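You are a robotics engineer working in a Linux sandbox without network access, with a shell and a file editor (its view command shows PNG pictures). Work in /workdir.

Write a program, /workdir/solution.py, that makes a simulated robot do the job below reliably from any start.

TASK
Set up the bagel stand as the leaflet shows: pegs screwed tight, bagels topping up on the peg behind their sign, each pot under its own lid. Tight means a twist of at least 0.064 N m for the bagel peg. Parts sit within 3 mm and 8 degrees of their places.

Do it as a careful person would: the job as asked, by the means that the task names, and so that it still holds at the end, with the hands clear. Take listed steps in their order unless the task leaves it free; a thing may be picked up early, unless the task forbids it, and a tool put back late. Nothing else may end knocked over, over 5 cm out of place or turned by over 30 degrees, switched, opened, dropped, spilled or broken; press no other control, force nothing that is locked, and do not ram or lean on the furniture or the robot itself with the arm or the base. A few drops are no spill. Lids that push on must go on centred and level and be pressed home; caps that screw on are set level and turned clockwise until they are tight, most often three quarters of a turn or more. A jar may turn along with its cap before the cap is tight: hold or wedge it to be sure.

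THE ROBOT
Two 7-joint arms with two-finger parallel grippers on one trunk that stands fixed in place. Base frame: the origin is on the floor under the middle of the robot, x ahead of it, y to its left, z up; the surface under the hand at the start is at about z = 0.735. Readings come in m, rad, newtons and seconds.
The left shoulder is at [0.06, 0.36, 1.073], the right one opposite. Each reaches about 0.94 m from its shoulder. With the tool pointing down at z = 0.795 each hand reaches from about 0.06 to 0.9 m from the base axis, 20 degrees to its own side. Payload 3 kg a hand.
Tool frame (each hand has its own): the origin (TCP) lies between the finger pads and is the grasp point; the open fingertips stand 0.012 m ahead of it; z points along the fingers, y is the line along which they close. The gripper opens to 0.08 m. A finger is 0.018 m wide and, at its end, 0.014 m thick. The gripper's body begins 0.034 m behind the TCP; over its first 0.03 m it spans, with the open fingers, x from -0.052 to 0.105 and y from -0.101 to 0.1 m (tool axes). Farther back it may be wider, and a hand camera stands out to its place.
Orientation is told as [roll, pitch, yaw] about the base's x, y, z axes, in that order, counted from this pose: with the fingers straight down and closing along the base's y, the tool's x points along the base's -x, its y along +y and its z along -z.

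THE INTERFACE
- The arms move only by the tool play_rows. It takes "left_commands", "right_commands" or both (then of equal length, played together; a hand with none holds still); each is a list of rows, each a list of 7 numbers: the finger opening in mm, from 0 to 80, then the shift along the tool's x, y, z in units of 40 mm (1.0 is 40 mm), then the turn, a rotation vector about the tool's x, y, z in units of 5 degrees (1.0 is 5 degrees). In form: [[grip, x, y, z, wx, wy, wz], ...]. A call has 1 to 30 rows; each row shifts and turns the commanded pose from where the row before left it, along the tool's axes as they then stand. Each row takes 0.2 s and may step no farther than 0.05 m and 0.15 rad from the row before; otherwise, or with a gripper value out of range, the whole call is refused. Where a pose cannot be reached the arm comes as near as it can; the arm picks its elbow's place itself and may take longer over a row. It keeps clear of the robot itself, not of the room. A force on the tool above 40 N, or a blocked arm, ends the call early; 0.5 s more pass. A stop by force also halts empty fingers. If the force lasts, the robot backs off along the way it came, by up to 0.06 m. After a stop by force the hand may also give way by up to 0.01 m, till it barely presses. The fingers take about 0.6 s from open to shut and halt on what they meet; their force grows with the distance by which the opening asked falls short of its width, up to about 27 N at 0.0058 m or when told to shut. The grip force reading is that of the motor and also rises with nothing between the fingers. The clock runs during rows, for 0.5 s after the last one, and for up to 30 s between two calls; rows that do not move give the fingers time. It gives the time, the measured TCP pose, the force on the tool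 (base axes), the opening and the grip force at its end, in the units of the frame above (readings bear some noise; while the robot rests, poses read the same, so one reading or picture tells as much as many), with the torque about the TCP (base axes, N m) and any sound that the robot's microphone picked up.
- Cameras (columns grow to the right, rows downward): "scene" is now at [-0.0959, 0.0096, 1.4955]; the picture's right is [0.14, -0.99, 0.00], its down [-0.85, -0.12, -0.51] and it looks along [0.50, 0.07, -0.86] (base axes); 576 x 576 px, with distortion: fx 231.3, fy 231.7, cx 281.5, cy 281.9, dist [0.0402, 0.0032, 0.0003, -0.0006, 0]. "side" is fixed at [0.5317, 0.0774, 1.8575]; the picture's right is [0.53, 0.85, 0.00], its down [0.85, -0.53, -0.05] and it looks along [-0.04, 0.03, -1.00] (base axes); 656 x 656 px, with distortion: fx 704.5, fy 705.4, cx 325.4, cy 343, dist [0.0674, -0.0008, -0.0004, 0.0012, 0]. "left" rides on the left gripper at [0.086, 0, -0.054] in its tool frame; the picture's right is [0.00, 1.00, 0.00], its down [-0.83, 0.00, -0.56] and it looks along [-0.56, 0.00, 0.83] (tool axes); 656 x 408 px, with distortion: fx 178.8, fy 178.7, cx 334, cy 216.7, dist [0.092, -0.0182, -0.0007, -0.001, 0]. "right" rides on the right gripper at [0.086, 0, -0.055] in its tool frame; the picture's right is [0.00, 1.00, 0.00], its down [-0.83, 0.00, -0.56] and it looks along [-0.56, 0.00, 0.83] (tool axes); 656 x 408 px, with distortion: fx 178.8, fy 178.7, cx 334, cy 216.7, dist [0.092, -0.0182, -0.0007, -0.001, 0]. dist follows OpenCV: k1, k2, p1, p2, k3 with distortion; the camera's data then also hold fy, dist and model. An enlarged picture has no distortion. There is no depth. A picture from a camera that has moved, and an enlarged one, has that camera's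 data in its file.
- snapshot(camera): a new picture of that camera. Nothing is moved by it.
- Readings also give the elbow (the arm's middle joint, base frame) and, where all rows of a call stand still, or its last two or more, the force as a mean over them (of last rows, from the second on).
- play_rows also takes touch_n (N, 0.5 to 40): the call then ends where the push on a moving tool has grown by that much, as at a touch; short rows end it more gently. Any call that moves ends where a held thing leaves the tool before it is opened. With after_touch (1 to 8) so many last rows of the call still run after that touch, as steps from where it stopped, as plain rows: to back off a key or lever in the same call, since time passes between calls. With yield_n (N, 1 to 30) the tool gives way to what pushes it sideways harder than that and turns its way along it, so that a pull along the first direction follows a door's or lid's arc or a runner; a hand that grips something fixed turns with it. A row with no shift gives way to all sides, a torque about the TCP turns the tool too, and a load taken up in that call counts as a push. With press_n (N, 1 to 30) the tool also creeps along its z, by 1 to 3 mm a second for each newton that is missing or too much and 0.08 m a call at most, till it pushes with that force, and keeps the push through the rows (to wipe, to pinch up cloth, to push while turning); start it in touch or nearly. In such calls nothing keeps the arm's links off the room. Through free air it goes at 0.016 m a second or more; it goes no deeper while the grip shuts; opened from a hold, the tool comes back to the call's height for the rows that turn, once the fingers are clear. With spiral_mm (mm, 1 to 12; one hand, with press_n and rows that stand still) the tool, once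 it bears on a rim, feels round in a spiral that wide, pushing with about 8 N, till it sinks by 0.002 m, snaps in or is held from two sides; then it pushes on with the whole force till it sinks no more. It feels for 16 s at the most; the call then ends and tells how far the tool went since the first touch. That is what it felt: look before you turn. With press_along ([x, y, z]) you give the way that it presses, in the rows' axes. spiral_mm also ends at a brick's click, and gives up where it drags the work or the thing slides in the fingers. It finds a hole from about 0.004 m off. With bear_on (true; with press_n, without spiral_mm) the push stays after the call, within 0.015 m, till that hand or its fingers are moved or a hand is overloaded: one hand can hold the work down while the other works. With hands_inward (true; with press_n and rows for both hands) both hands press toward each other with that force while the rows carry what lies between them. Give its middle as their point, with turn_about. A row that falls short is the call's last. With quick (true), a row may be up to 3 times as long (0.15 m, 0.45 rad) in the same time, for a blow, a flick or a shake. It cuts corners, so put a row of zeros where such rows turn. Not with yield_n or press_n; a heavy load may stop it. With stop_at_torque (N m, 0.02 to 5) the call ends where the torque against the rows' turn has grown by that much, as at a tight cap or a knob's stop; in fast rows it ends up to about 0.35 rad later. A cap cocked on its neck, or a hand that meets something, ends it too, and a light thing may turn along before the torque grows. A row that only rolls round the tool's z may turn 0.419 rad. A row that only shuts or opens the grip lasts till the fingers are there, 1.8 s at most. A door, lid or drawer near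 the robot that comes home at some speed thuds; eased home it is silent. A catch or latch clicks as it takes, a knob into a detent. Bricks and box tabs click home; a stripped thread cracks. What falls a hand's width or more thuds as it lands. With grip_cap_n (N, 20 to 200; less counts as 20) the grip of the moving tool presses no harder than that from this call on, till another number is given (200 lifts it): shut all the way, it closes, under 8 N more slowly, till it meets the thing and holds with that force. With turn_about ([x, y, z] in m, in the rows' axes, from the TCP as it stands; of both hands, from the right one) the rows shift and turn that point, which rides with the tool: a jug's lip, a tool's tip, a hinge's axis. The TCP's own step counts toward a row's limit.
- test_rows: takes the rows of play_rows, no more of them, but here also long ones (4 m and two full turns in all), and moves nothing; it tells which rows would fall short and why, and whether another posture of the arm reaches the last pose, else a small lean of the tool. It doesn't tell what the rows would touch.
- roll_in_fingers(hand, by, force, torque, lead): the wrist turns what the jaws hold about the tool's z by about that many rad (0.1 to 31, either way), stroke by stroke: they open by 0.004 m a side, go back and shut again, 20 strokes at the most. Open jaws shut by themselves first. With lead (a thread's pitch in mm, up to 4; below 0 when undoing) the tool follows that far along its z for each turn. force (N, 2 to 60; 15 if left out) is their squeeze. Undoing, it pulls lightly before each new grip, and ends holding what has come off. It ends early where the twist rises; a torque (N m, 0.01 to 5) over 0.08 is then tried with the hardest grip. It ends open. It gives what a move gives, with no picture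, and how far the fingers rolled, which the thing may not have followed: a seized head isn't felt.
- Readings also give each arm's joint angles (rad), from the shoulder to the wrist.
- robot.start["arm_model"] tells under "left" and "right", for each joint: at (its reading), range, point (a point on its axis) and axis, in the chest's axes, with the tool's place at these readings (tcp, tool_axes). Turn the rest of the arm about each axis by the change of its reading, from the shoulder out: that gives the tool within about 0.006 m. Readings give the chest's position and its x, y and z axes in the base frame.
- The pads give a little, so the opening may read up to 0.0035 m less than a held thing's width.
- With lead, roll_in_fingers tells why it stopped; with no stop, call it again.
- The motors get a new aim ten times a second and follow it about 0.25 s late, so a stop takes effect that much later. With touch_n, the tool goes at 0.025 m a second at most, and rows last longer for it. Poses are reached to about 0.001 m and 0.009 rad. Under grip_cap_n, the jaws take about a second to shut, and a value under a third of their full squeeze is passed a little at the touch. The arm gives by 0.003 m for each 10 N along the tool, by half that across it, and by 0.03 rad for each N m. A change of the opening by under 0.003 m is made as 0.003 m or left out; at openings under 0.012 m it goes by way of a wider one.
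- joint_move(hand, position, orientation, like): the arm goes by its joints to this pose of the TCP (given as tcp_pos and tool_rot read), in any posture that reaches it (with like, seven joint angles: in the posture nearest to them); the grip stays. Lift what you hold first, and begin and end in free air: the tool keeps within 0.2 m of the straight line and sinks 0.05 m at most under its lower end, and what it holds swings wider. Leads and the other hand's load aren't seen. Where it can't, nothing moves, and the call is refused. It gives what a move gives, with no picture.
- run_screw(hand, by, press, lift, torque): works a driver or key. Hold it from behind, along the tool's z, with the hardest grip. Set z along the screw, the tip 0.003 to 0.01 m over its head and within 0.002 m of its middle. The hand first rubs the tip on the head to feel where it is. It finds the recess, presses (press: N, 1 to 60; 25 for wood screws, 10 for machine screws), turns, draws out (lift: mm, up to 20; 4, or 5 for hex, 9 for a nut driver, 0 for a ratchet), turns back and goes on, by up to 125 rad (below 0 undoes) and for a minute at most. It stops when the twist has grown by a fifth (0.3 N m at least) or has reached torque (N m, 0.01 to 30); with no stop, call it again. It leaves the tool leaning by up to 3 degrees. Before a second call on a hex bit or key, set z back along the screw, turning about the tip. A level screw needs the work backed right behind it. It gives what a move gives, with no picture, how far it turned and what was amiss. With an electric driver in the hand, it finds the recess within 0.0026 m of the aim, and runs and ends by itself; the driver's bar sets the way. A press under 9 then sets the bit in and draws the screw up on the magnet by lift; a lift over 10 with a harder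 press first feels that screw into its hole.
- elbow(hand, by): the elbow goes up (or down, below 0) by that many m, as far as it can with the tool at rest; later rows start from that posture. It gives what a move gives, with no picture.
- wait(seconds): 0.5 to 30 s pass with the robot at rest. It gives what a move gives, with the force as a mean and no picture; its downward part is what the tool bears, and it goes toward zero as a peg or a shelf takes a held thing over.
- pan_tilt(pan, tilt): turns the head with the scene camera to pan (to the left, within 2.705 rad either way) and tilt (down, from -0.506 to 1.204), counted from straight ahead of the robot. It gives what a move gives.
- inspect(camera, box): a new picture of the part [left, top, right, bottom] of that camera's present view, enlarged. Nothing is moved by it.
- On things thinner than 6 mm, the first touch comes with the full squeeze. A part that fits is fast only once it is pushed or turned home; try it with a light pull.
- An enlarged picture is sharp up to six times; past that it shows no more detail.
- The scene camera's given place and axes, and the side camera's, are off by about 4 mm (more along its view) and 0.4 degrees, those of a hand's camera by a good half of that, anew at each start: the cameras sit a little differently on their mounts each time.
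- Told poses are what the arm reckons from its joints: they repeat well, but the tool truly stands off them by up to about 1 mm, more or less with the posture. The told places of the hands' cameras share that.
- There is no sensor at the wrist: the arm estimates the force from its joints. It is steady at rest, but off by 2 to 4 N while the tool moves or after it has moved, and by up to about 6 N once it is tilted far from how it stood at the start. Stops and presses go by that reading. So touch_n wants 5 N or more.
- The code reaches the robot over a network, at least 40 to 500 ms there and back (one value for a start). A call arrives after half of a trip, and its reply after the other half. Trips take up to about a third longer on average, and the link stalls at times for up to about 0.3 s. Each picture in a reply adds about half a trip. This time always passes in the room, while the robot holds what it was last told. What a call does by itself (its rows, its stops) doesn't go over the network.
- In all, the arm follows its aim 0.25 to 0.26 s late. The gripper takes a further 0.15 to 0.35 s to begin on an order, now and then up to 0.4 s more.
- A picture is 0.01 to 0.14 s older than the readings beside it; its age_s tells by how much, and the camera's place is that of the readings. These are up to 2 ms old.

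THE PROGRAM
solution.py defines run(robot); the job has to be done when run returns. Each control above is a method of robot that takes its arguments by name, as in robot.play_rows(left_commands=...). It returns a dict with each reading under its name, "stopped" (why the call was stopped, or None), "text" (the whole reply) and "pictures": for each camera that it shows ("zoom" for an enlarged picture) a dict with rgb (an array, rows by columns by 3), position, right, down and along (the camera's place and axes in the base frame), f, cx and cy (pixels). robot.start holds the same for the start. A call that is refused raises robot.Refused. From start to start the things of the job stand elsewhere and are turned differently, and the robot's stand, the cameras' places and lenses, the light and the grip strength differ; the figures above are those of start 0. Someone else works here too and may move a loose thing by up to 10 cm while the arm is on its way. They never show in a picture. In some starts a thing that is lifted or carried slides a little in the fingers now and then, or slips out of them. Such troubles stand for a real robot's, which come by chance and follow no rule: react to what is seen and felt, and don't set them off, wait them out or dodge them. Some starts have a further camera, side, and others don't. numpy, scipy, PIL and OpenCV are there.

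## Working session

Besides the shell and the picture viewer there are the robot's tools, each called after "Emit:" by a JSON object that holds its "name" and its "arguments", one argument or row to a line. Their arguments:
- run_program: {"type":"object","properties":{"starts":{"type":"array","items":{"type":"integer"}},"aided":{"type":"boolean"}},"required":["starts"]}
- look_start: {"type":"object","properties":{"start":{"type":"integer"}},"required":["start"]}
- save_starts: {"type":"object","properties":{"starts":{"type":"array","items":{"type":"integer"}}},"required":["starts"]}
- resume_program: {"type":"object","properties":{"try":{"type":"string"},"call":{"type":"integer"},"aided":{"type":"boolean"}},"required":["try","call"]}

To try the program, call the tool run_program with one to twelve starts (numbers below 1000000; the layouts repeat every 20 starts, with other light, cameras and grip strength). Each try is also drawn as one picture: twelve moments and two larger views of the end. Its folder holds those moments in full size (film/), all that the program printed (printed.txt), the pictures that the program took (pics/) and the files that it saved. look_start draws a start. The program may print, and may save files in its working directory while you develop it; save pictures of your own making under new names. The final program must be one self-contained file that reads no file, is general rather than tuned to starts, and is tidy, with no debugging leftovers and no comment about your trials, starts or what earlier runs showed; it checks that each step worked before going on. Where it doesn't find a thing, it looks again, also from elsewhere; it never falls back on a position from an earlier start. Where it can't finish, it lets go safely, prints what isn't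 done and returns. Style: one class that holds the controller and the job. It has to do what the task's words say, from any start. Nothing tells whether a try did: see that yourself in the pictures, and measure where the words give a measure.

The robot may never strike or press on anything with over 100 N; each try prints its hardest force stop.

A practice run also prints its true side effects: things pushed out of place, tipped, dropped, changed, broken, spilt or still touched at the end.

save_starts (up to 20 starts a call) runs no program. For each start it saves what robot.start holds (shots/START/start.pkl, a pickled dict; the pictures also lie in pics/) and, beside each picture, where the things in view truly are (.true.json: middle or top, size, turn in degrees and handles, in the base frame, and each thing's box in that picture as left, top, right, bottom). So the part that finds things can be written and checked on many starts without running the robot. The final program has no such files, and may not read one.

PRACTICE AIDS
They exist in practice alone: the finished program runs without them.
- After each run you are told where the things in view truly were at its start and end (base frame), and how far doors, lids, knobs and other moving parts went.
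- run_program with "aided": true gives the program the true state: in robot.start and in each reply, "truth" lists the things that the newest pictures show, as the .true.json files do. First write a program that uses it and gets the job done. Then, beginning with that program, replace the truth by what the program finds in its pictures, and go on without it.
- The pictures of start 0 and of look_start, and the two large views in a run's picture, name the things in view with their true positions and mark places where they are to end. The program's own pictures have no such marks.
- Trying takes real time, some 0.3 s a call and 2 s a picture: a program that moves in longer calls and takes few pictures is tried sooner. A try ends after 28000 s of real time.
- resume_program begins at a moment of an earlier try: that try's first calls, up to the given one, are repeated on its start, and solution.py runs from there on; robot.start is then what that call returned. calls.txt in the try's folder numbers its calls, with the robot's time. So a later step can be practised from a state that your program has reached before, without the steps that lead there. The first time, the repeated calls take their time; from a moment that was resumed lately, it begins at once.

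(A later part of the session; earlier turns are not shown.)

```bash
cd /workdir; cat dev/vis.py
```

```text
STUDS = np.array([[-100, 55, 25], [0, 55, 25], [100, 55, 25]]) * MM
SLOTS = np.array([[-100, -5, 25], [0, -5, 25], [100, -5, 25]]) * MM
WELLS = np.array([[-50, -60, 25], [50, -60, 25]]) * MM


def make_rims():
    """Points on the rims of the board's slots and wells, and the way that each rim runs (anticlockwise)."""
    corners = np.array([[1, -1, 0], [1, 1, 0], [-1, 1, 0], [-1, -1, 0], [1, -1, 0]]) * [25.75, 5.75, 0] * MM
    slot = np.vstack([np.linspace(a, b, 24 if i % 2 else 12)[2:-2] for i, (a, b) in enumerate(zip(corners, corners[1:]))])
    slot_runs = np.vstack([[unit(b - a)] * (20 if i % 2 else 8) for i, (a, b) in enumerate(zip(corners, corners[1:]))])
    angle = np.arange(48) * np.pi / 24
    well = np.stack([np.cos(angle), np.sin(angle), 0 * angle], -1)
    return (np.vstack([c + slot for c in SLOTS] + [c + 24.8 * MM * well for c in WELLS]),
            np.vstack([slot_runs] * 3 + [np.cross(UP, well)] * 2))


RIMS, RIM_RUNS = make_rims()


def convex(corners):
    return Record(corners=corners, planes=np.unique(ConvexHull(corners).equations.round(6), axis=0))


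@lru_cache
def hand_pieces(opening):
    """The hand as convex pieces in the tool's frame: six of the fingers, then five of the body."""
    def piece(*layers):
        return convex(np.array([(x, y, -h) for h, xs, ys in layers for x in xs for y in ys]) * MM)

    pieces = []
    for side in (-1, 1):
        def span(inner, outer):
            return side * (opening / MM / 2 + inner), side * (opening / MM / 2 + outer)
        pieces += [piece((-12, (-7, 7), span(0, 14.5)), (-9, (-9, 9), span(0, 14.5)), (6.5, (-9, 9), span(0, 14.5))),
                   piece((6.5, (-9, 9), span(7, 15)), (24, (-10.5, 10.5), span(16, 27))),
                   piece((23, (-10.5, 10.5), span(10, 27)), (35, (-10.5, 10.5), span(10, 27)))]
    return pieces + [
        piece((34, (-14, 14), (-96, 96)), (48, (-20, 20), (-102, 102)), (100, (-24, 24), (-102, 102))),
        piece((44, (-53, -27), (-21, 21)), (85, (-53, -27), (-21, 21))),
        piece((52, (97,), (-15, 15)), (62, (75,), (-15, 15)), (72, (111,), (-15, 15)), (86, (92,), (-15, 15))),
        piece((70, (82,), (-8, 8)), (81, (87,), (-8, 8)), (90, (28,), (-8, 8)), (101, (32,), (-8, 8))),
        piece((95, (-33, 33), (-33, 33)), (108, (-48, 48), (-90, 90)), (145, (-48, 48), (-90, 90)),
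              (290, (-50, 50), (-50, 50)))]


def distance_to_pieces(pieces, points):
    """A lower bound of the distance from points to the nearest of some convex pieces."""
    return np.min([(points @ p.planes[:, :3].T + p.planes[:, 3]).max(-1) for p in pieces], axis=0)


# ---------------------------------------------------------------- pictures

def project(view, points):
    local = apply(inverse(view.pose), points)
    return view.centre + view.focal * local[..., :2] / np.maximum(local[..., 2:], 0.005)


def on_level(view, pixels, height):
    rays = np.concatenate([(pixels - view.centre) / view.focal, np.ones_like(pixels[..., :1])], -1) @ view.pose[:3, :3].T
    return view.pose[:3, 3] + rays * (height - view.pose[2, 3]) / np.minimum(rays[..., 2:], -1e-3)


def in_picture(view, pixels, margin=0):
    return ((pixels >= margin) & (pixels <= np.array(view.image.shape[1::-1]) - 1 - margin)).all(-1)


def sample(image, pixels):
    grid = np.asarray(pixels, np.float32).reshape(-1, pixels.shape[-2], 2)
    values = cv2.remap(image, grid, None, cv2.INTER_LINEAR, borderMode=cv2.BORDER_CONSTANT)
    return values.reshape(pixels.shape[:-1] + image.shape[2:])


def hidden(view, points, thing, others):
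    """Which points the thing itself, other things or the fingers hide from the camera."""
    steps = np.r_[2:100:2, 100:260:4][:, None] * MM
    steps = steps[steps[:, 0] < length(view.pose[:3, 3] - points).max(initial=0)]
    sights = (view.pose[:3, 3] - points)[:, None]
    rays = points[:, None] + np.minimum(steps, length(sights)[..., None]) * unit(sights)
    blocked = (distance_to(thing, rays) < -0.6 * MM).any(1)
    for other in others:
        if other is not thing:
            blocked |= (distance_to(other, rays) < (-0.6 if other.kind == "board" else 1.2) * MM).any(1)
    if view.fingers:
        blocked |= (distance_to_pieces(view.fingers, apply(inverse(view.tool), rays)) < 1.2 * MM).any(1)
    return blocked


def visible_edges(view, thing, others):
    """Points on a thing's outline and creases (own frame), their directions, and which are dark on their left."""
    shape = thing.shape
    eye = apply(inverse(thing.pose), view.pose[:3, 3])
    facing = (((eye - shape.faces) * shape.normals).sum(1) > 0)[shape.pairs]
    chosen = (facing[:, 0] != facing[:, 1]) | (facing.all(1) & shape.sharp)
    if thing.kind == "bagel":
        chosen &= length(shape.edges[:, :2]) > 20 * MM
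    points, runs = shape.edges[chosen], (shape.runs * np.where(facing[:, :1], 1, -1))[chosen]
    rim = np.full(len(points), thing.kind == "bagel")
    if thing.kind == "board":
        points, runs, rim = np.vstack([points, RIMS]), np.vstack([runs, RIM_RUNS]), np.r_[rim, [True] * len(RIMS)]
    placed = apply(thing.pose, points)
    seen = in_picture(view, project(view, placed), 4)
    seen[seen] = ~hidden(view, placed[seen], thing, others)
    return points[seen], runs[seen], rim[seen]


def without_seeds(view, image):
    size = int(view.focal * 1.5 * MM / (view.pose[2, 3] - TABLE)) * 2 + 3
    return cv2.morphologyEx(image, cv2.MORPH_CLOSE, cv2.getStructuringElement(cv2.MORPH_ELLIPSE, (size, size)))


def edge_image(view, thing):
    """The picture in which a thing's edges show best: for a bagel, how much more red than blue there is."""
    if thing.kind != "bagel":
        return view.image
    return np.dstack([without_seeds(view, view.image[..., 0] - view.image[..., 2])] * 3)


def edge_offsets(view, image, points, runs, rim, reach):
    """How far off each point the picture's edge lies (m, across the sight), and how that varies with the point."""
    eye = view.pose[:3, 3]
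    pixels = project(view, points)
    along = unit(project(view, points + 0.1 * MM * runs) - pixels)
    across = np.stack([-along[:, 1], along[:, 0]], -1)
    slope = np.stack([((project(view, points + 0.1 * MM * axis) - pixels) * across).sum(1) for axis in np.eye(3)], -1)
    scale = np.maximum(length(slope) / (0.1 * MM), 1.0)
    width = np.maximum(reach * scale, 2.0)
    count = int(min(np.ceil(1.5 * width.max()), 60)) + 1
    steps = np.arange(-count, count + 1.0)
    line = pixels[:, None] + steps[:, None] * across[:, None]
    profile = sum(sample(image, line + k * along[:, None]) for k in (-1.5, 0, 1.5)) / 3
    change = profile[:, 2:] - profile[:, :-2]
    strength = np.where(rim[:, None], np.maximum(change.sum(-1), 0) / 3 ** 0.5, length(change))
    strength *= in_picture(view, line[:, 1:-1], 3)
    before, here, after = strength[:, :-2], strength[:, 1:-1], strength[:, 2:]
    merit = np.sqrt(here) * ((here > before) & (here >= after)) * np.exp(-0.5 * (steps[2:-2] / width[:, None]) ** 2)
    best = (np.arange(len(points)), merit.argmax(1))
    bend = np.minimum(before[best] - 2 * here[best] + after[best], -1e-6)
    offset = steps[2:-2][best[1]] + np.clip((before[best] - after[best]) / (2 * bend), -0.5, 0.5)
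    trust = np.clip(here[best] / 0.12 - 0.2, 0, 1) * (merit[best] > 0)
    return offset / scale, unit(slope), trust, scale


def fit_edges(views, thing, others, shift, turn, reach=4 * MM, near=None, mount=None, grip=None):
    """Moves a thing till its edges lie on those in the pictures; returns the share of them that do.

    shift and turn are the doubts about its pose along and about the base's axes. Edges close to the point
    near count most. With mount, the doubts about the camera's place on the hand, that is corrected too.
    The thing turns about its middle; with grip, an upright frame, that frame's origin and axes count instead.
    """
    pivot = thing.shape.height / 2 * UP if grip is None else apply(inverse(thing.pose), grip[:3, 3])
    axes = np.eye(3) if grip is None else grip[:3, :3]
    doubts = np.r_[shift, turn, mount if mount is not None else []] + 1e-7
    moved, share = np.zeros(len(doubts)), 0.0
    images = [edge_image(view, thing) for view in views]
    for stage, span in enumerate(np.r_[np.geomspace(reach, 0.5 * MM, 7), 0.5 * MM]):
        middle = apply(thing.pose, pivot)
        if stage % 3 == 0:
            edges = [visible_edges(view, thing, others) for view in views]
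        slopes, offsets, weights, grains = [], [], [], []
        for view, image, (points, runs, rim) in zip(views, images, edges):
            if not len(points):
                continue
            points, runs = apply(thing.pose, points), runs @ thing.pose[:3, :3].T
            offset, normal, trust, scale = edge_offsets(view, image, points, runs, rim, span)
            slope = [normal @ axes, np.cross(points - middle, normal) @ axes]
            if mount is not None:
                slope += [-normal @ view.tool[:3, :3], -np.cross(points - view.pose[:3, 3], normal) @ view.tool[:3, :3]]
            grain = 0.15 * MM + 0.5 / scale
            closeness = 1.0 if near is None else 1 / (1 + (length(points - near) / 0.06) ** 2)
            slopes.append(np.hstack(slope))
            offsets.append(offset)
            weights.append(trust * closeness / (4 * grain ** 2))
            grains.append(grain)
        if sum(map(len, offsets)) < 12:
            return 0.0
        slopes, offsets, weights, grains = map(np.concatenate, (slopes, offsets, weights, grains))
        step = np.zeros(len(doubts))
        for _ in range(6):
            robust = weights / (1 + ((offsets - slopes @ step) / (grains + span / 3)) ** 2) ** 2
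            step = np.linalg.solve(slopes.T * robust @ slopes + np.diag(doubts ** -2),
                                   slopes.T * robust @ offsets - moved / doubts ** 2)
        moved += step
        thing.pose = frame(spin(axes @ step[3:6]), middle + axes @ step[:3]) @ shifted(thing.pose, -middle)
        if mount is not None:
            for view in views:
                local = inverse(view.tool) @ view.pose
                view.pose = view.tool @ frame(spin(step[9:]) @ local[:3, :3], local[:3, 3] + step[6:9])
        share = np.mean((np.abs(offsets - slopes @ step) < 1.5 * grains) & (weights > 0))
    return share
```

```bash
cd /workdir; cat dev/find.py dev/arm.py
```

```text
# ---------------------------------------------------------------- finding things by their colours

# Against the table's colour: log red / green, log blue / green, log brightness; then the spread of each.
COLOURS = {
    "table": [(0, 0, -0.1, 0.035, 0.04, 0.35)],
    "blue": [(-0.1, 0.42, -0.3, 0.1, 0.1, 0.4), (-0.38, 0.58, -0.65, 0.08, 0.07, 0.3)],
    "green": [(-0.17, -0.26, -0.35, 0.06, 0.11, 0.35), (-0.34, -0.39, -0.65, 0.06, 0.07, 0.25)],
    "blue spread": [(0.35, -0.16, -0.45, 0.06, 0.08, 0.2)],
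    "green spread": [(-0.02, -0.43, -0.3, 0.04, 0.07, 0.2)],
    "sesame": [(0.15, -0.02, 0.1, 0.035, 0.04, 0.3)],
    "poppy": [(0.07, 0.1, -1.05, 0.05, 0.07, 0.28), (0.26, 0.1, -1.4, 0.08, 0.07, 0.22)],
    "onion": [(0.68, -0.5, -0.45, 0.08, 0.16, 0.28), (0.66, -0.72, -0.95, 0.07, 0.22, 0.22)],
    "dough": [(0.38, -0.28, -0.15, 0.07, 0.08, 0.3), (0.55, -0.36, -0.3, 0.1, 0.06, 0.25)],
    "beech": [(0.3, -0.16, -0.05, 0.045, 0.055, 0.25)],
    "board": [(0.42, -0.04, -0.6, 0.06, 0.05, 0.2)],
    "tray": [(0.13, 0.12, 0.25, 0.035, 0.04, 0.2), (0.42, -0.3, -0.15, 0.1, 0.07, 0.25)],
    "leaflet": [(0.13, 0.06, 0.1, 0.035, 0.04, 0.2)],
}
FIXTURES = ("leaflet", "board", "tray")


def tones(image):
    return np.dstack([image[..., 0] - image[..., 1], image[..., 2] - image[..., 1], image.mean(-1)])


def likeness(view, colour):
    """For each pixel, from 0 to 1, how far it has this colour."""
    if colour not in view.maps:
        models = np.array(COLOURS[colour], np.float32)
        apart = np.min([(((view.tones - model[:3]) / model[3:]) ** 2).sum(-1) for model in models], axis=0)
        view.maps[colour] = 1 / (1 + (apart / 7) ** 3)
    return view.maps[colour]


def cover(view, clouds):
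    """The pixels that the convex hulls of these clouds of points take up."""
    mask = np.zeros(view.image.shape[:2], np.uint8)
    for cloud in clouds:
        ahead = cloud[apply(inverse(view.pose), cloud)[:, 2] > 0.01]
        if len(ahead) > 2:
            cv2.fillConvexPoly(mask, cv2.convexHull(np.round(project(view, ahead)).astype(np.int32)), 1)
    return mask > 0


def evidence_for(view, thing, others):
    """For each pixel and each paint of the thing, from -1 to 1, how far it speaks for the thing."""
    body = likeness(view, thing.colour)
    if thing.kind == "bagel":
        body = without_seeds(view, body)
    spread = likeness(view, thing.colour + " spread") if thing.kind == "pot" else body
    evidence = 2 * np.dstack([body, np.maximum(spread, body / 2), np.maximum(spread, body)]) - 1
    if thing.kind in FIXTURES:
        evidence = np.maximum(evidence, -0.2 - 0.8 * likeness(view, "table")[..., None])
        evidence[~cover(view, [view.table])] *= 0.4
    clouds = [apply(other.pose, chunk) for other in others if other.kind not in ("board", "tray")
              for chunk in other.shape.chunks]
    clouds += [apply(view.tool, piece.corners) for piece in view.fingers]
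    evidence[cover(view, clouds)] = -0.1
    return evidence


def agreement(view, shape, evidence, turn, origins):
    """The evidence summed over a shape's outline at each of these origins, and the size of that outline."""
    points = origins[:, None] + shape.faces[shape.spots] @ turn.T
    weights = np.maximum((unit(view.pose[:3, 3] - points) * (shape.normals[shape.spots] @ turn.T)).sum(-1), 0)
    values = sample(evidence, project(view, points))[:, np.arange(len(shape.spots)), shape.paints[shape.spots]]
    return (weights * values).sum(1), weights.sum(1)


def best_match(view, thing, evidence, turns, spots, step):
    """The thing's likeliest pose, resting in one of these ways on one of these spots, and its match up to 1."""
    shape, best = thing.shape, Record(total=0.0)
    size = view.focal * np.ptp(shape.hull, axis=0).max() / np.median(length(spots - view.pose[:3, 3]))
    nearby = cv2.blur((evidence[..., 0] > 0).astype(np.float32), (int(size / 2) + 1,) * 2)
    promise = sample(nearby, project(view, spots + shape.height / 3 * UP)[:, None])[:, 0]
    spots = spots[np.argsort(-promise)[:min((promise > 0.1).sum(), 600)]]

    def consider(turn, origins):
        totals, sizes = agreement(view, shape, evidence, turn, origins)
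        if totals.max() > best.total:
            i = totals.argmax()
            best.total, best.match, best.pose = totals[i], totals[i] / sizes[i], frame(turn, origins[i])

    for turn in turns if len(spots) else ():
        hull = shape.hull @ turn.T
        consider(turn, spots - np.r_[(hull.min(0) + hull.max(0))[:2] / 2, min(hull[:, 2].min(), 0)])
    if best.total == 0:
        return None, 0.0
    around = np.array([(x, y, 0) for x in range(-2, 3) for y in range(-2, 3)])
    for scale in (1 / 2, 1 / 4, 1 / 8):
        pose = best.pose
        for yaw in np.arange(-2, 3) * 10 * DEG * scale if len(turns) > 1 else [0]:
            consider(spin(yaw * UP) @ pose[:3, :3], pose[:3, 3] + around * step * scale)
    return best.pose, best.match


def match_of(view, thing, others):
    """How well the colours show the thing where it is thought to be (up to 1), and the share of it in sight."""
    evidence = evidence_for(view, thing, others)
    in_sight = np.ones_like(evidence) * (evidence != np.float32(-0.1))
    (total, size), (seen, _) = (np.ravel(agreement(view, thing.shape, values, thing.pose[:3, :3], thing.pose[None, :3, 3]))
                                for values in (evidence * in_sight, in_sight))
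    return total / max(seen, 1e-6), seen / size


def commonest_tone(views, points):
    """The tone that most of these points have."""
    found = []
    for view in views:
        pixels = project(view, points)
        found.append(sample(tones(view.image), pixels[None])[0][in_picture(view, pixels, 2)])
    found = np.vstack(found)
    found = found[::len(found) // 800 + 1]
    alike = length((found[:, None] - found) * [1, 1, 0.15]) < 0.04
    return np.median(found[alike[alike.sum(1).argmax()]], axis=0)


def topping_of(view, bagel, others):
    """A bagel's flavour by its flakes or seeds; "plain" for its underside, None where too little of it shows."""
    around, across = np.meshgrid(np.arange(0, 360, 3) * DEG, np.arange(-45, 46, 7.5) * DEG)
    radius = 20 + 10 * np.sin(across)
    points = apply(bagel.pose, np.dstack([radius * np.cos(around), radius * np.sin(around), 10 + 10 * np.cos(across)]) * MM)
    pixels = project(view, points)
    seen = in_picture(view, pixels, 2) & ~hidden(view, points.reshape(-1, 3), bagel, others).reshape(around.shape)
    seen &= np.roll(seen, 3, 1)
    if seen.mean() < 0.3:
        return None
    found = sample(view.tones, pixels)
    red, blue, light = (found - np.roll(found, 3, 1))[seen].T
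    if np.percentile(np.abs(light), 75) < 0.065:
        return "plain"
    if np.mean(found[seen][:, 0] > 0.55) > 0.1:
        return "onion"
    if np.mean((blue - red) * light) > 0.62 * np.var(light):
        return "sesame"
    return "poppy"


def lettering_of(view, sign):
    """How far the lettering on a sign's near face speaks for its being the right way up; the word sits high."""
    face = np.sign(apply(inverse(sign.pose), view.pose[:3, 3])[1])
    x, z = np.meshgrid(np.arange(-21, 21.1, 0.7), np.arange(5, 29.1, 0.5))
    light = sample(view.tones[..., 2], project(view, apply(sign.pose, np.dstack([x, np.full_like(x, 5 * face), z]) * MM)))
    return np.minimum(np.abs(np.diff(light)), 0.2).mean(1) @ (z[:, 0] - 17)


# ---------------------------------------------------------------- the arms

SIDES = {"left": 1, "right": -1}
SHOULDERS = {hand: np.array([0.06, 0.36 * side, 1.073]) for hand, side in SIDES.items()}
REST = {"left": tool_pose([0.3, 0.68, 1.15], 0), "right": tool_pose([0.3, -0.58, 1.15], 0)}
UPPER_ARM, FOREARM = 0.3266, 0.3928  # from joint to joint


def bearing(offset):
    return np.arctan2(offset[..., 1], offset[..., 0])


def corner(a, b, opposite):
    return np.arccos(np.clip((a ** 2 + b ** 2 - opposite ** 2) / (2 * a * b), -1, 1))


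def posture_of(hand, tools):
    """The arm that holds the tool so with its elbow on top: its joints' angles, its wrist (from the shoulder),
    and the hand's twist from the middle of the last joint's range."""
    side, across, axis = SIDES[hand], tools[..., :3, 1], tools[..., :3, 2]
    forearm = flange = tools[..., :3, 3] - 0.207 * axis - SHOULDERS[hand]
    for _ in range(6):
        outward = unit(forearm - dot(forearm, axis)[..., None] * axis)
        outward *= np.sign(dot(outward, flange))[..., None]
        wrist = flange - 0.088 * outward
        span, radial = length(wrist), unit(wrist * [1, 1, 0])
        upper = np.arccos(wrist[..., 2] / span) - corner(UPPER_ARM, span, FOREARM) - 0.255
        lower = np.arccos(wrist[..., 2] / span) + corner(FOREARM, span, UPPER_ARM) + 0.212
        forearm = np.sin(lower)[..., None] * radial + np.cos(lower)[..., None] * UP
    hinge, level = np.cross(outward, axis), np.cross(UP, radial)
    twist = wrap(np.arctan2(-dot(across, outward), dot(across, hinge)) + side * 45 * DEG)
    angles = [-side * bearing(wrist), upper, 0.0, lower - upper,
              -side * np.arctan2(dot(np.cross(level, hinge), forearm), dot(level, hinge)),
              np.arctan2(dot(forearm, outward), dot(forearm, axis)), side * twist - 45 * DEG]
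    return Record(angles=angles, wrist=wrist, twist=twist)


def twist_of(hand, tools):
    return posture_of(hand, tools).twist


def strain_of(hand, tools):
    """How near to its limits the arm is in these poses: zero at ease, infinite beyond them."""
    arm = posture_of(hand, tools)
    span, (skew, bend) = length(arm.wrist), arm.angles[4:6]
    strain = (np.maximum(span - 0.685, 0) / 0.01 + (arm.twist / 2.4) ** 8 + (skew / 1.2) ** 4
              + 10 * np.maximum(0.5 - bend, 0) * length(tools[..., :2, 2]))
    return np.where((length(arm.wrist[..., :2]) > 0.19) & (span < 0.713) & (abs(arm.twist) < 152 * DEG) & (bend > -0.5),
                    strain, np.inf)


def swing(hand, start, goal):
    """Poses from start to goal, a row apart, that go round the shoulder and keep the wrist in its range."""
    ends = [pose[:3, 3] - SHOULDERS[hand] for pose in (start, goal)]
    arms = [posture_of(hand, pose) for pose in (start, goal)]
    polar = np.array([(length(end[:2]), bearing(end), end[2]) for end in ends])
    turn = np.diff([arm.twist + bearing(arm.wrist) for arm in arms])[0]
    rest = spin_of(start[:3, :3].T @ spin(-turn * UP) @ goal[:3, :3])
    way = length((polar[1] - polar[0]) * [1, polar[:, 0].max(), 1])
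    spans = [0.42, 0.66] + [length(arm.wrist) for arm in arms]
    path = []
    for share in np.linspace(0, 1, int(max(way / 0.04, np.hypot(turn, length(rest)) / 0.13)) + 2):
        radius, angle, height = polar[0] + share * (polar[1] - polar[0])
        outward = np.array([np.cos(angle), np.sin(angle), 0])
        pose = frame(spin(share * turn * UP) @ start[:3, :3] @ spin(share * rest),
                     SHOULDERS[hand] + radius * outward + height * UP)
        span = length(posture_of(hand, pose).wrist)
        path.append(shifted(pose, (np.clip(span, min(spans), max(spans)) - span) * outward))
    return path


def make_rows(start, poses, opening, pace=0.048, turn_pace=0.145):
    rows = []
    for goal in poses:
        turn, way = spin_of(start[:3, :3].T @ goal[:3, :3]), goal[:3, 3] - start[:3, 3]
        count = int(max(length(way) / pace, length(turn) / turn_pace)) + 1
        for index in range(count):
            shift = way @ start[:3, :3] @ spin(turn * index / count) / count
            rows.append(np.r_[opening / MM, shift / 0.04, turn / count / (5 * DEG)].tolist())
        start = goal
    return rows


def floor_room(hand, tools, floor):
    """How far the hand's body and its wrist stay above the floor in these poses."""
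    body = np.vstack([piece.corners for piece in hand_pieces(0)[6:]])
    wrist = SHOULDERS[hand] + posture_of(hand, tools).wrist
    return np.minimum(tools[..., 2, 3] + (tools[..., 2, :3] @ body.T).min(-1), wrist[..., 2] - 0.075) - floor


def clearance(hand, tool, pieces, points, floor):
    """The least distance, up to 30 mm, of the hand and its wrist from these points and from the floor."""
    local = apply(inverse(tool), points)
    close = local[(np.abs(local[:, :2] - [0.025, 0]) < [0.115, 0.135]).all(1) & (local[:, 2] < 0.13)]
    return min(distance_to_pieces(pieces, close).min(initial=0.03), floor_room(hand, tool, floor),
               length(points - SHOULDERS[hand] - posture_of(hand, tool).wrist).min(initial=1) - 0.075)


def in_sight(eye, target, points):
    """Whether the line of sight passes all these points with room to spare."""
    along = np.clip((points - eye) @ (target - eye) / length(target - eye) ** 2, 0, 0.8)
    return length(points - eye - along[:, None] * (target - eye)).min(initial=1) > 12 * MM
```

```bash
cd /workdir; sed -n 1,360p dev/job.py
```

```text
# ---------------------------------------------------------------- the job

FLAVOURS = ("sesame", "poppy", "onion")
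POT_COLOURS = ("blue", "green")
SLOT_DEPTH, WELL_DEPTH = 7, 7

# The ways to hold each kind of thing: the hand's turn against it (degrees), its width there and the
# height of the fingertips over its foot (mm).
GRIPS = {"peg": [(0, 13, 69)], "bagel": [(0, 60, 1.6)], "sign": [(90, 50, 20), (90, 50, 25), (0, 10, 20)],
         "pot": [(0, 48, 17)], "lid": [(0, 15, 13)]}
# The ways in which each kind of thing may lie after a fall: its turn about its x and y axes (degrees).
LIES = {"peg": [(0, 0), (99.6, 0)], "bagel": [(0, 0)], "sign": [(0, 0), (90, 0), (0, 90)],
        "pot": [(0, 0), (90, 0), (180, 0)], "lid": [(0, 0), (90, 0), (138, 0)]}
# The ways to hold it then: along which of its axes the fingers close (None for the one it has tipped about),
# how far from its foot, its width there, and the least height of the fingertips (mm).
ASKEW_GRIPS = {"peg": [(None, 60, 13, 2), (None, 82, 13, 2), (None, 35, 13, 2), (2, 6.5, 13, 29)],
               "bagel": [(None, 10, 60, 1.6), (None, 10, 60, 6.5)], "pot": [(None, 24, 48, 2), (2, 17, 34, 27)],
               "sign": [(0, 24, 50, 1.6), (1, 24, 10, 2), (2, 17, 34, 1.6), (0, 30, 50, 27)], "lid": [(None, 7.5, 50, 2)]}
# The most that it is turned back at one go (degrees), and from how high it then tips over by itself (mm).
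RIGHTING = {"peg": (102, 0), "bagel": (108, 15), "sign": (93, 0), "pot": (93, 0), "lid": (93, 5)}
TILTS = (0, -12, 12, -22, 22, -32, 32, 38, 44, -42)
TURNS = np.array([upright((0, 0, 0), turn * DEG) for turn in range(0, 360, 15)])
PAST_PEG = (38, 44)  # with these tilts the hand's body goes down beside a peg
SLACK = {"peg": 7, "bagel": 6, "sign": 1.5, "pot": 3, "lid": 5}  # mm short of home at which a thing is in
SURE = {"peg": 0.6, "bagel": 0.3, "sign": 0.78, "pot": 0.62, "lid": 0.62}  # share of edges that shows it in place
GRIP_CAP = 32  # N; the pads then slip on a peg's shaft before its thread can strip
PEG_TORQUE = 0.1
ROOMY = 12 * MM
MOST_TRIES = 8
SIGN_SHADE = 0.4 * MM  # a slot lies this much farther from the hand's camera than its shaded rim shows
BAGEL_SHADE = 1.7 * MM  # and a held bagel this much nearer, by the sine of the hand's tilt
FEELS = np.array([(0, 0, 0), (0, 0, 0), (0, -1, 0), (0, 1, 0), (1, 0, 0), (-1, 0, 0), (0, -2, 0), (0, 2, 0)]) * 0.9 * MM


def new_thing(kind, colour, pose=None):
    """Its state is "standing", "dropped" (not yet known how it lies) or "askew" (known to lie amiss)."""
    return Record(kind=kind, shape=SHAPES[kind], colour=colour, pose=pose, flavour=None, seen_from=np.inf, placed=False,
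                  state="standing")


def middle_of(thing):
    return apply(thing.pose, thing.shape.height / 2 * UP)


def top_of(thing):
    return apply(thing.pose, thing.shape.hull)[:, 2].max()


def foot_of(thing):
    return apply(thing.pose, thing.shape.hull)[:, 2].min()


def lie_of(thing):
    """The level axis that a thing has tipped about, and by how much."""
    hinge = unit(np.cross(UP, thing.pose[:3, 2]) + [1e-6, 0, 0])
    if thing.kind == "sign":
        axis = max(thing.pose[:3, :2].T, key=lambda axis: abs(axis @ hinge))
        hinge = unit(axis * [1, 1, 0]) * np.sign(axis @ hinge)
    return hinge, np.arccos(np.clip(thing.pose[2, 2], -1, 1))


def laid(shape, turn, spot):
    """The pose of a shape that is turned so, with its middle over a spot and its lowest point at that height."""
    return frame(turn, spot - np.r_[turn[:2, 2] * shape.height / 2, (shape.hull @ turn[2]).min()])


def overturned(shape, pose):
    return pose @ frame(DOWN, shape.height * UP)


def in_front(view, thing, others):
    """Those others that may hide a thing from the camera."""
    far = length(middle_of(thing) - view.pose[:3, 3]) + 8 * MM
    return [other for other in others if other.kind in FIXTURES or length(middle_of(other) - view.pose[:3, 3]) < far]


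def is_close(pose, other, shift, turn):
    return length(pose[:3, 3] - other[:3, 3]) < shift and length(spin_of(pose[:3, :3].T @ other[:3, :3])) < turn


def table_grid(xs, ys):
    return np.dstack(np.meshgrid(xs, ys, TABLE)).reshape(-1, 3)


def resting_turns(kind, lie=(0, 0)):
    if kind == "leaflet":
        return [spin(yaw * DEG * UP) @ spin([58.5 * DEG, 0, 0]) for yaw in range(-130, -49, 8)]
    span = {"board": 180, "sign": 180, "tray": 90}.get(kind, 360 if lie[0] % 180 else 1)
    return [spin(yaw * DEG * UP) @ spin(np.r_[lie, 0] * DEG) for yaw in range(0, span, 15)]


def grasps_of(thing, tilt):
    """The tool's poses in a thing's own frame, with the thing's width between the fingers."""
    rise, back = 9 * np.cos(tilt) + 7 * abs(np.sin(tilt)), frame(origin=-3 * MM * UP)
    if thing.state != "askew":
        return {(rank, turn): (tool_pose((tips + rise) * MM * UP, turn * DEG, tilt) @ back, width * MM)
                for rank, (turn, width, tips) in enumerate(GRIPS[thing.kind])}
    grasps = {}
    for rank, (axis, height, width, tips) in enumerate(ASKEW_GRIPS[thing.kind]):
        across = lie_of(thing)[0] if axis is None else thing.pose[:3, axis]
        point = apply(thing.pose, height * MM * UP)
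        point[2] = max(point[2], foot_of(thing) + (tips + rise) * MM)
        if abs(across[2]) < 0.4 and foot_of(thing) + (tips + 5) * MM < top_of(thing):
            for turn in (90, -90):
                tool = tool_pose(point, bearing(across) + turn * DEG, tilt) @ back
                grasps[rank, turn] = (inverse(thing.pose) @ tool, width * MM)
    return grasps


class BagelStand:
    """The controller of both arms and the cameras, and the job that they do."""

    def __init__(self, robot):
        self.robot, self.state = robot, robot.start
        self.opening = {hand: 80 * MM for hand in SIDES}
        self.cameras = {}
        for name in ("scene", *SIDES):
            picture = robot.start["pictures"][name]
            mount = inverse(self.tool(name)) @ self.camera_pose(picture)
            self.cameras[name] = Record(lens=picture, told=mount, mount=mount, table=None)
        self.leaflet, self.board, self.tray = self.fixtures = [new_thing(kind, kind) for kind in FIXTURES]
        self.parts = ([new_thing("bagel", "dough") for _ in range(9)]
                      + [new_thing(kind, colour) for kind in ("pot", "lid") for colour in POT_COLOURS]
                      + [new_thing("peg", "beech") for _ in range(3)]
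                      + [new_thing("sign", flavour) for flavour in FLAVOURS])
        self.table = self.outline = self.load = self.busy_hand = None
        self.bare = table_grid(np.linspace(0.45, 0.9, 25), np.linspace(-0.4, 0.8, 50))
        self.shunned, self.surveyed = [], False
        self.steps = self.make_steps()
        self.troubles = (RuntimeError, robot.Refused)

    # ------------------------------------------------------------ moving

    def note(self, *words):
        pass

    def report(self, text):
        print(text)

    def call(self, control, **arguments):
        reply = getattr(self.robot, control)(**arguments)
        if "left_tcp_pos" in reply:
            self.state = reply
            if self.load:
                self.load.thing.pose = self.tool(self.load.hand) @ inverse(self.load.grasp)
        return reply

    def tool(self, hand):
        if hand not in SIDES:
            return np.eye(4)
        return frame(Rotation.from_euler("xyz", self.state[hand + "_tool_rot"]).as_matrix() @ DOWN,
                     self.state[hand + "_tcp_pos"])

    def move(self, hand, poses, pace=0.048, **options):
        """Takes the hand through the poses; returns why it was stopped, if it was."""
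        if self.load and self.load.hand == hand:
            pace = min(pace, 0.032)
        alarms = 0
        while poses:
            rows, stopped = make_rows(self.tool(hand), poses[:24], self.opening[hand], pace), None
            while rows and not stopped:
                stopped = self.call("play_rows", **{hand + "_commands": rows[:30]}, **options)["stopped"]
                rows = rows[30:]
            if not stopped:
                poses = poses[24:]
            elif "left the tool" in stopped and self.load and alarms < 4 and self.is_holding():
                alarms += 1
                poses = poses[np.argmin([length(pose[:3, 3] - self.tool(hand)[:3, 3]) for pose in poses]):]
            else:
                return stopped
        return None

    def move_freely(self, hand, poses):
        stopped = self.move(hand, poses)
        if stopped:
            raise RuntimeError(f"the {hand} hand was stopped: {stopped}")
        if length(self.tool(hand)[:3, 3] - poses[-1][:3, 3]) > 10 * MM:
            self.shunned.append((hand, poses[-1]))
            raise RuntimeError(f"the {hand} hand fell short")

    def settle(self, hand, pose):
        """Eases the hand to a pose till it stands true; returns whether it met something."""
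        for _ in range(3):
            if self.move(hand, [pose], touch_n=5):
                return True
            if length(self.tool(hand)[:2, 3] - pose[:2, 3]) < 0.45 * MM:
                break
        return False

    def set_fingers(self, hand, opening):
        self.opening[hand] = min(opening, 80 * MM)
        self.call("play_rows", **{hand + "_commands": [[self.opening[hand] / MM, 0, 0, 0, 0, 0, 0]]}, grip_cap_n=GRIP_CAP)

    def travel(self, hand, goal):
        """Takes the hand and its load to the goal, no higher than it takes to pass well over everything."""
        pieces, points = hand_pieces(self.opening[hand]), self.obstacles()
        if self.load and self.load.hand == hand:
            hull = self.load.thing.shape.hull
            box = np.array(np.meshgrid(*zip(hull.min(0), hull.max(0)))).reshape(3, -1).T
            pieces = pieces + [convex(apply(inverse(self.load.grasp), box))]
        path = swing(hand, self.tool(hand), goal)
        ends = [clearance(hand, pose, pieces, points, TABLE) for pose in (path[0], goal)]
        margins = np.full(len(path), 20 * MM)
        for index, pose in enumerate(path):
            for end, gap in zip((path[0], goal), ends):
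                margins[index] = min(margins[index], gap - MM + length(pose[:3, 3] - end[:3, 3]) / 5)
        heights = []
        for pose, margin in zip(path, margins):
            while pose[2, 3] < 1.1 and clearance(hand, pose, pieces, points, TABLE) < margin:
                pose = shifted(pose, 10 * MM * UP)
            heights.append(pose[2, 3])
        needed = np.pad(np.where(heights > np.array([pose[2, 3] for pose in path]), heights, 0), 1)
        heights = np.max([heights, needed[:-2], needed[2:]], axis=0)
        heights = np.minimum(np.maximum.accumulate(heights), np.maximum.accumulate(heights[::-1])[::-1])
        raised = [shifted(pose, (height - pose[2, 3]) * UP) for pose, height in zip(path, heights)]
        self.move_freely(hand, [pose for pose in raised[:1] if pose[2, 3] > path[0][2, 3]] + raised[1:]
                         + [goal] * int(raised[-1][2, 3] > goal[2, 3] + MM))
        self.note("joints", hand, np.array(self.state[hand + "_joint angles"]), np.array(posture_of(hand, goal).angles), float(self.elbow_aside(hand)))
        if self.elbow_aside(hand) > 0.06:
            self.call("elbow", hand=hand, by=0.3)
            self.note("elbowed", np.array(self.state[hand + "_joint angles"]), float(self.elbow_aside(hand)), (self.tool(hand)[:3, 3] - goal[:3, 3]) / MM)

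    def elbow_aside(self, hand):
        """How far the elbow stands out of the upright plane through the shoulder and the wrist."""
        aside = unit(np.cross(UP, posture_of(hand, self.tool(hand)).wrist))
        return abs((self.state[hand + "_elbow"] - SHOULDERS[hand]) @ aside)

    def unwind(self, hand):
        """High above the table, puts back the shoulder's joints, which wind up against each other as the hand works."""
        if abs(self.state[hand + "_joint angles"][2]) > 0.6:
            offset = (self.tool(hand)[:3, 3] - SHOULDERS[hand]) * [1, 1, 0]
            twist = np.clip(twist_of(hand, self.tool(hand)), -1.5, 1.5)
            high = tool_pose(SHOULDERS[hand] + np.clip(length(offset), 0.32, 0.55) * unit(offset) + 0.07 * UP,
                             bearing(offset) + twist - SIDES[hand] * 45 * DEG)
            self.succeeds("rising", self.travel, hand, high)
            if self.tool(hand)[2, 3] > 1.05:
                self.succeeds("unwinding", self.call, "joint_move", hand=hand, position=high[:3, 3].tolist(),
                              orientation=[0, 0, yaw_of(high)], like=np.array(posture_of(hand, high).angles).tolist())
                self.note("unwound", np.array(self.state[hand + "_joint angles"]))

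    def rest(self, hand):
        if length(self.tool(hand)[:3, 3] - REST[hand][:3, 3]) > 0.02:
            self.unwind(hand)
            self.travel(hand, REST[hand])
            self.unwind(hand)

    def make_way_for(self, hand):
        self.busy_hand = hand
        self.rest("left" if hand == "right" else "right")

    def reaches(self, hand, tool):
        """Asks the arm itself whether it can get to this pose."""
        path = swing(hand, self.tool(hand), shifted(tool, 0.08 * UP))
        rows = make_rows(self.tool(hand), path[1::3] + [path[-1], tool], self.opening[hand], 1.0, 1.0)
        text = self.call("test_rows", **{hand + "_commands": rows})["text"]
        if "every row is in reach" in text:
            return True
        self.note("BEYOND", hand, tool[:3, 3], text[:150])
        self.shunned.append((hand, tool))
        return False

    # ------------------------------------------------------------ seeing

    @staticmethod
    def camera_pose(picture):
        axes = np.array([picture["right"], picture["down"], picture["along"]]).T
        return frame(Rotation.from_matrix(axes).as_matrix(), picture["position"])

    def look(self, name, point, radius):
        """An enlarged picture of what lies within the radius of a point."""
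        camera = self.cameras[name]
        size = np.array(camera.lens["rgb"].shape[1::-1])
        local = apply(inverse(self.tool(name) @ camera.mount), point)
        half = np.clip(camera.lens["f"] * radius / length(local) / size[0], 1 / 12, 1 / 2) * size
        middle = camera.lens["f"] * local[:2] / max(local[2], 0.01) + [camera.lens["cx"], camera.lens["cy"]]
        middle = np.clip(middle, half, size - half)
        picture = self.call("inspect", camera=name,
                            box=np.r_[middle - half, middle + half].astype(int).tolist())["pictures"]["zoom"]
        tool = self.camera_pose(picture) @ inverse(camera.told)
        view = Record(image=np.log(cv2.GaussianBlur(picture["rgb"].astype(np.float32), (0, 0), 0.8) + 12),
                      pose=tool @ camera.mount, tool=tool, focal=picture["f"],
                      centre=np.array([picture["cx"], picture["cy"]]), maps={}, table=self.outline,
                      fingers=hand_pieces(self.state[name + "_gripper_width"])[:7] if name in SIDES else [])
        if camera.table is None:
            self.learn_table_tone(name, [view])
        view.tones = tones(view.image) - camera.table
        return view

    def learn_table_tone(self, name, views):
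        self.cameras[name].table = commonest_tone(views, self.bare)
        for view in views:
            view.tones = tones(view.image) - self.cameras[name].table

    def things(self, *but):
        return [thing for thing in self.fixtures + self.parts
                if thing.pose is not None and not any(thing is other for other in but)]

    def around(self, thing):
        return [other for other in self.things(thing, self.tray)
                if other.kind in FIXTURES or length(middle_of(other) - middle_of(thing)) < 0.25]

    def support(self, points):
        """The height of the table, the tray or the board under these points."""
        heights = np.full(points.shape[:-1], TABLE)
        for base in (self.tray, self.board):
            if base.pose is not None:
                over = (np.abs(apply(inverse(base.pose), points)) < base.shape.hull.max(0))[..., :2].all(-1)
                heights[over] = TABLE + base.shape.height
        return heights

    def spots(self, step, centre=None, radius=None):
        """A grid of points on the table: all over it, or round a centre."""
        low, high = (self.table.corners.min(0), self.table.corners.max(0)) if centre is None else (
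            centre - radius, centre + radius)
        grid = table_grid(np.arange(low[0], high[0], step), np.arange(low[1], high[1], step))
        return grid[distance_to_pieces([self.table], grid) < 0]

    def match_colours(self, views, thing, radius, step, lie=(0, 0), rise=0):
        """The view and the pose, lying so and so high, in which a thing's colours match best, and that match."""
        spots = self.spots(step) if radius is None else self.spots(step, middle_of(thing), radius)
        if thing.kind not in FIXTURES:
            spots[:, 2] = self.support(spots) + rise
        found = []
        for view in views:
            seen = spots[in_picture(view, project(view, spots))]
            if len(seen):
                evidence = evidence_for(view, thing, self.things(thing))
                found.append((view, *best_match(view, thing, evidence, resting_turns(thing.kind, lie), seen, step)))
        return max(found, key=lambda entry: entry[2], default=(None, None, 0))

    def fitted(self, views, thing, pose, shift, turn, reach):
        """The share of a thing's edges that the pictures show near this pose, and the pose that fits them."""
        trial = new_thing(thing.kind, thing.colour, pose)
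        others = [other for other in self.around(trial) if other is not thing]
        return fit_edges(views, trial, others, shift, turn, reach), trial.pose

    def locate(self, views, thing, radius=None):
        """Finds a thing by its colour and edges: within the radius of where it was, or anywhere on the table."""
        if thing.state != "standing":
            return self.locate_fallen(views, thing, radius)
        step = 20 * MM if thing.kind in FIXTURES else 6 * MM
        view, pose, match = self.match_colours(views, thing, radius, step)
        if match < 0.1:
            return False
        doubts = ([step, step, 0.3 * MM], [0, 0, 5 * DEG], step)
        fits = [self.fitted([view], thing, pose @ turn, *doubts) for turn in TURNS[::12 if thing.kind == "board" else 24]]
        if radius is not None:
            fits += [fit for fit in [self.fitted([view], thing, thing.pose, *doubts)] if fit[0] > 0.7]
        share, pose = max(fits, key=lambda fit: fit[0])
        self.note("locate", thing.kind, thing.colour, float(match), float(share), pose[:3, 3], float(fits[0][0]))
        if share < (0.8 if match < (0.2 if thing.kind in FIXTURES else 0.3) else 0.45 if match < 0.6 else 0.25):
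            return False
        thing.pose, thing.seen_from = pose, length(view.pose[:3, 3] - pose[:3, 3])
        return True

    def locate_fallen(self, views, thing, radius):
        """Fits a thing in all the ways that it may have come to rest: squarely, or leaning or lying on something."""
        starts = [(self.match_colours([view], thing, radius, 6 * MM, lie, rise)[1], rise)
```

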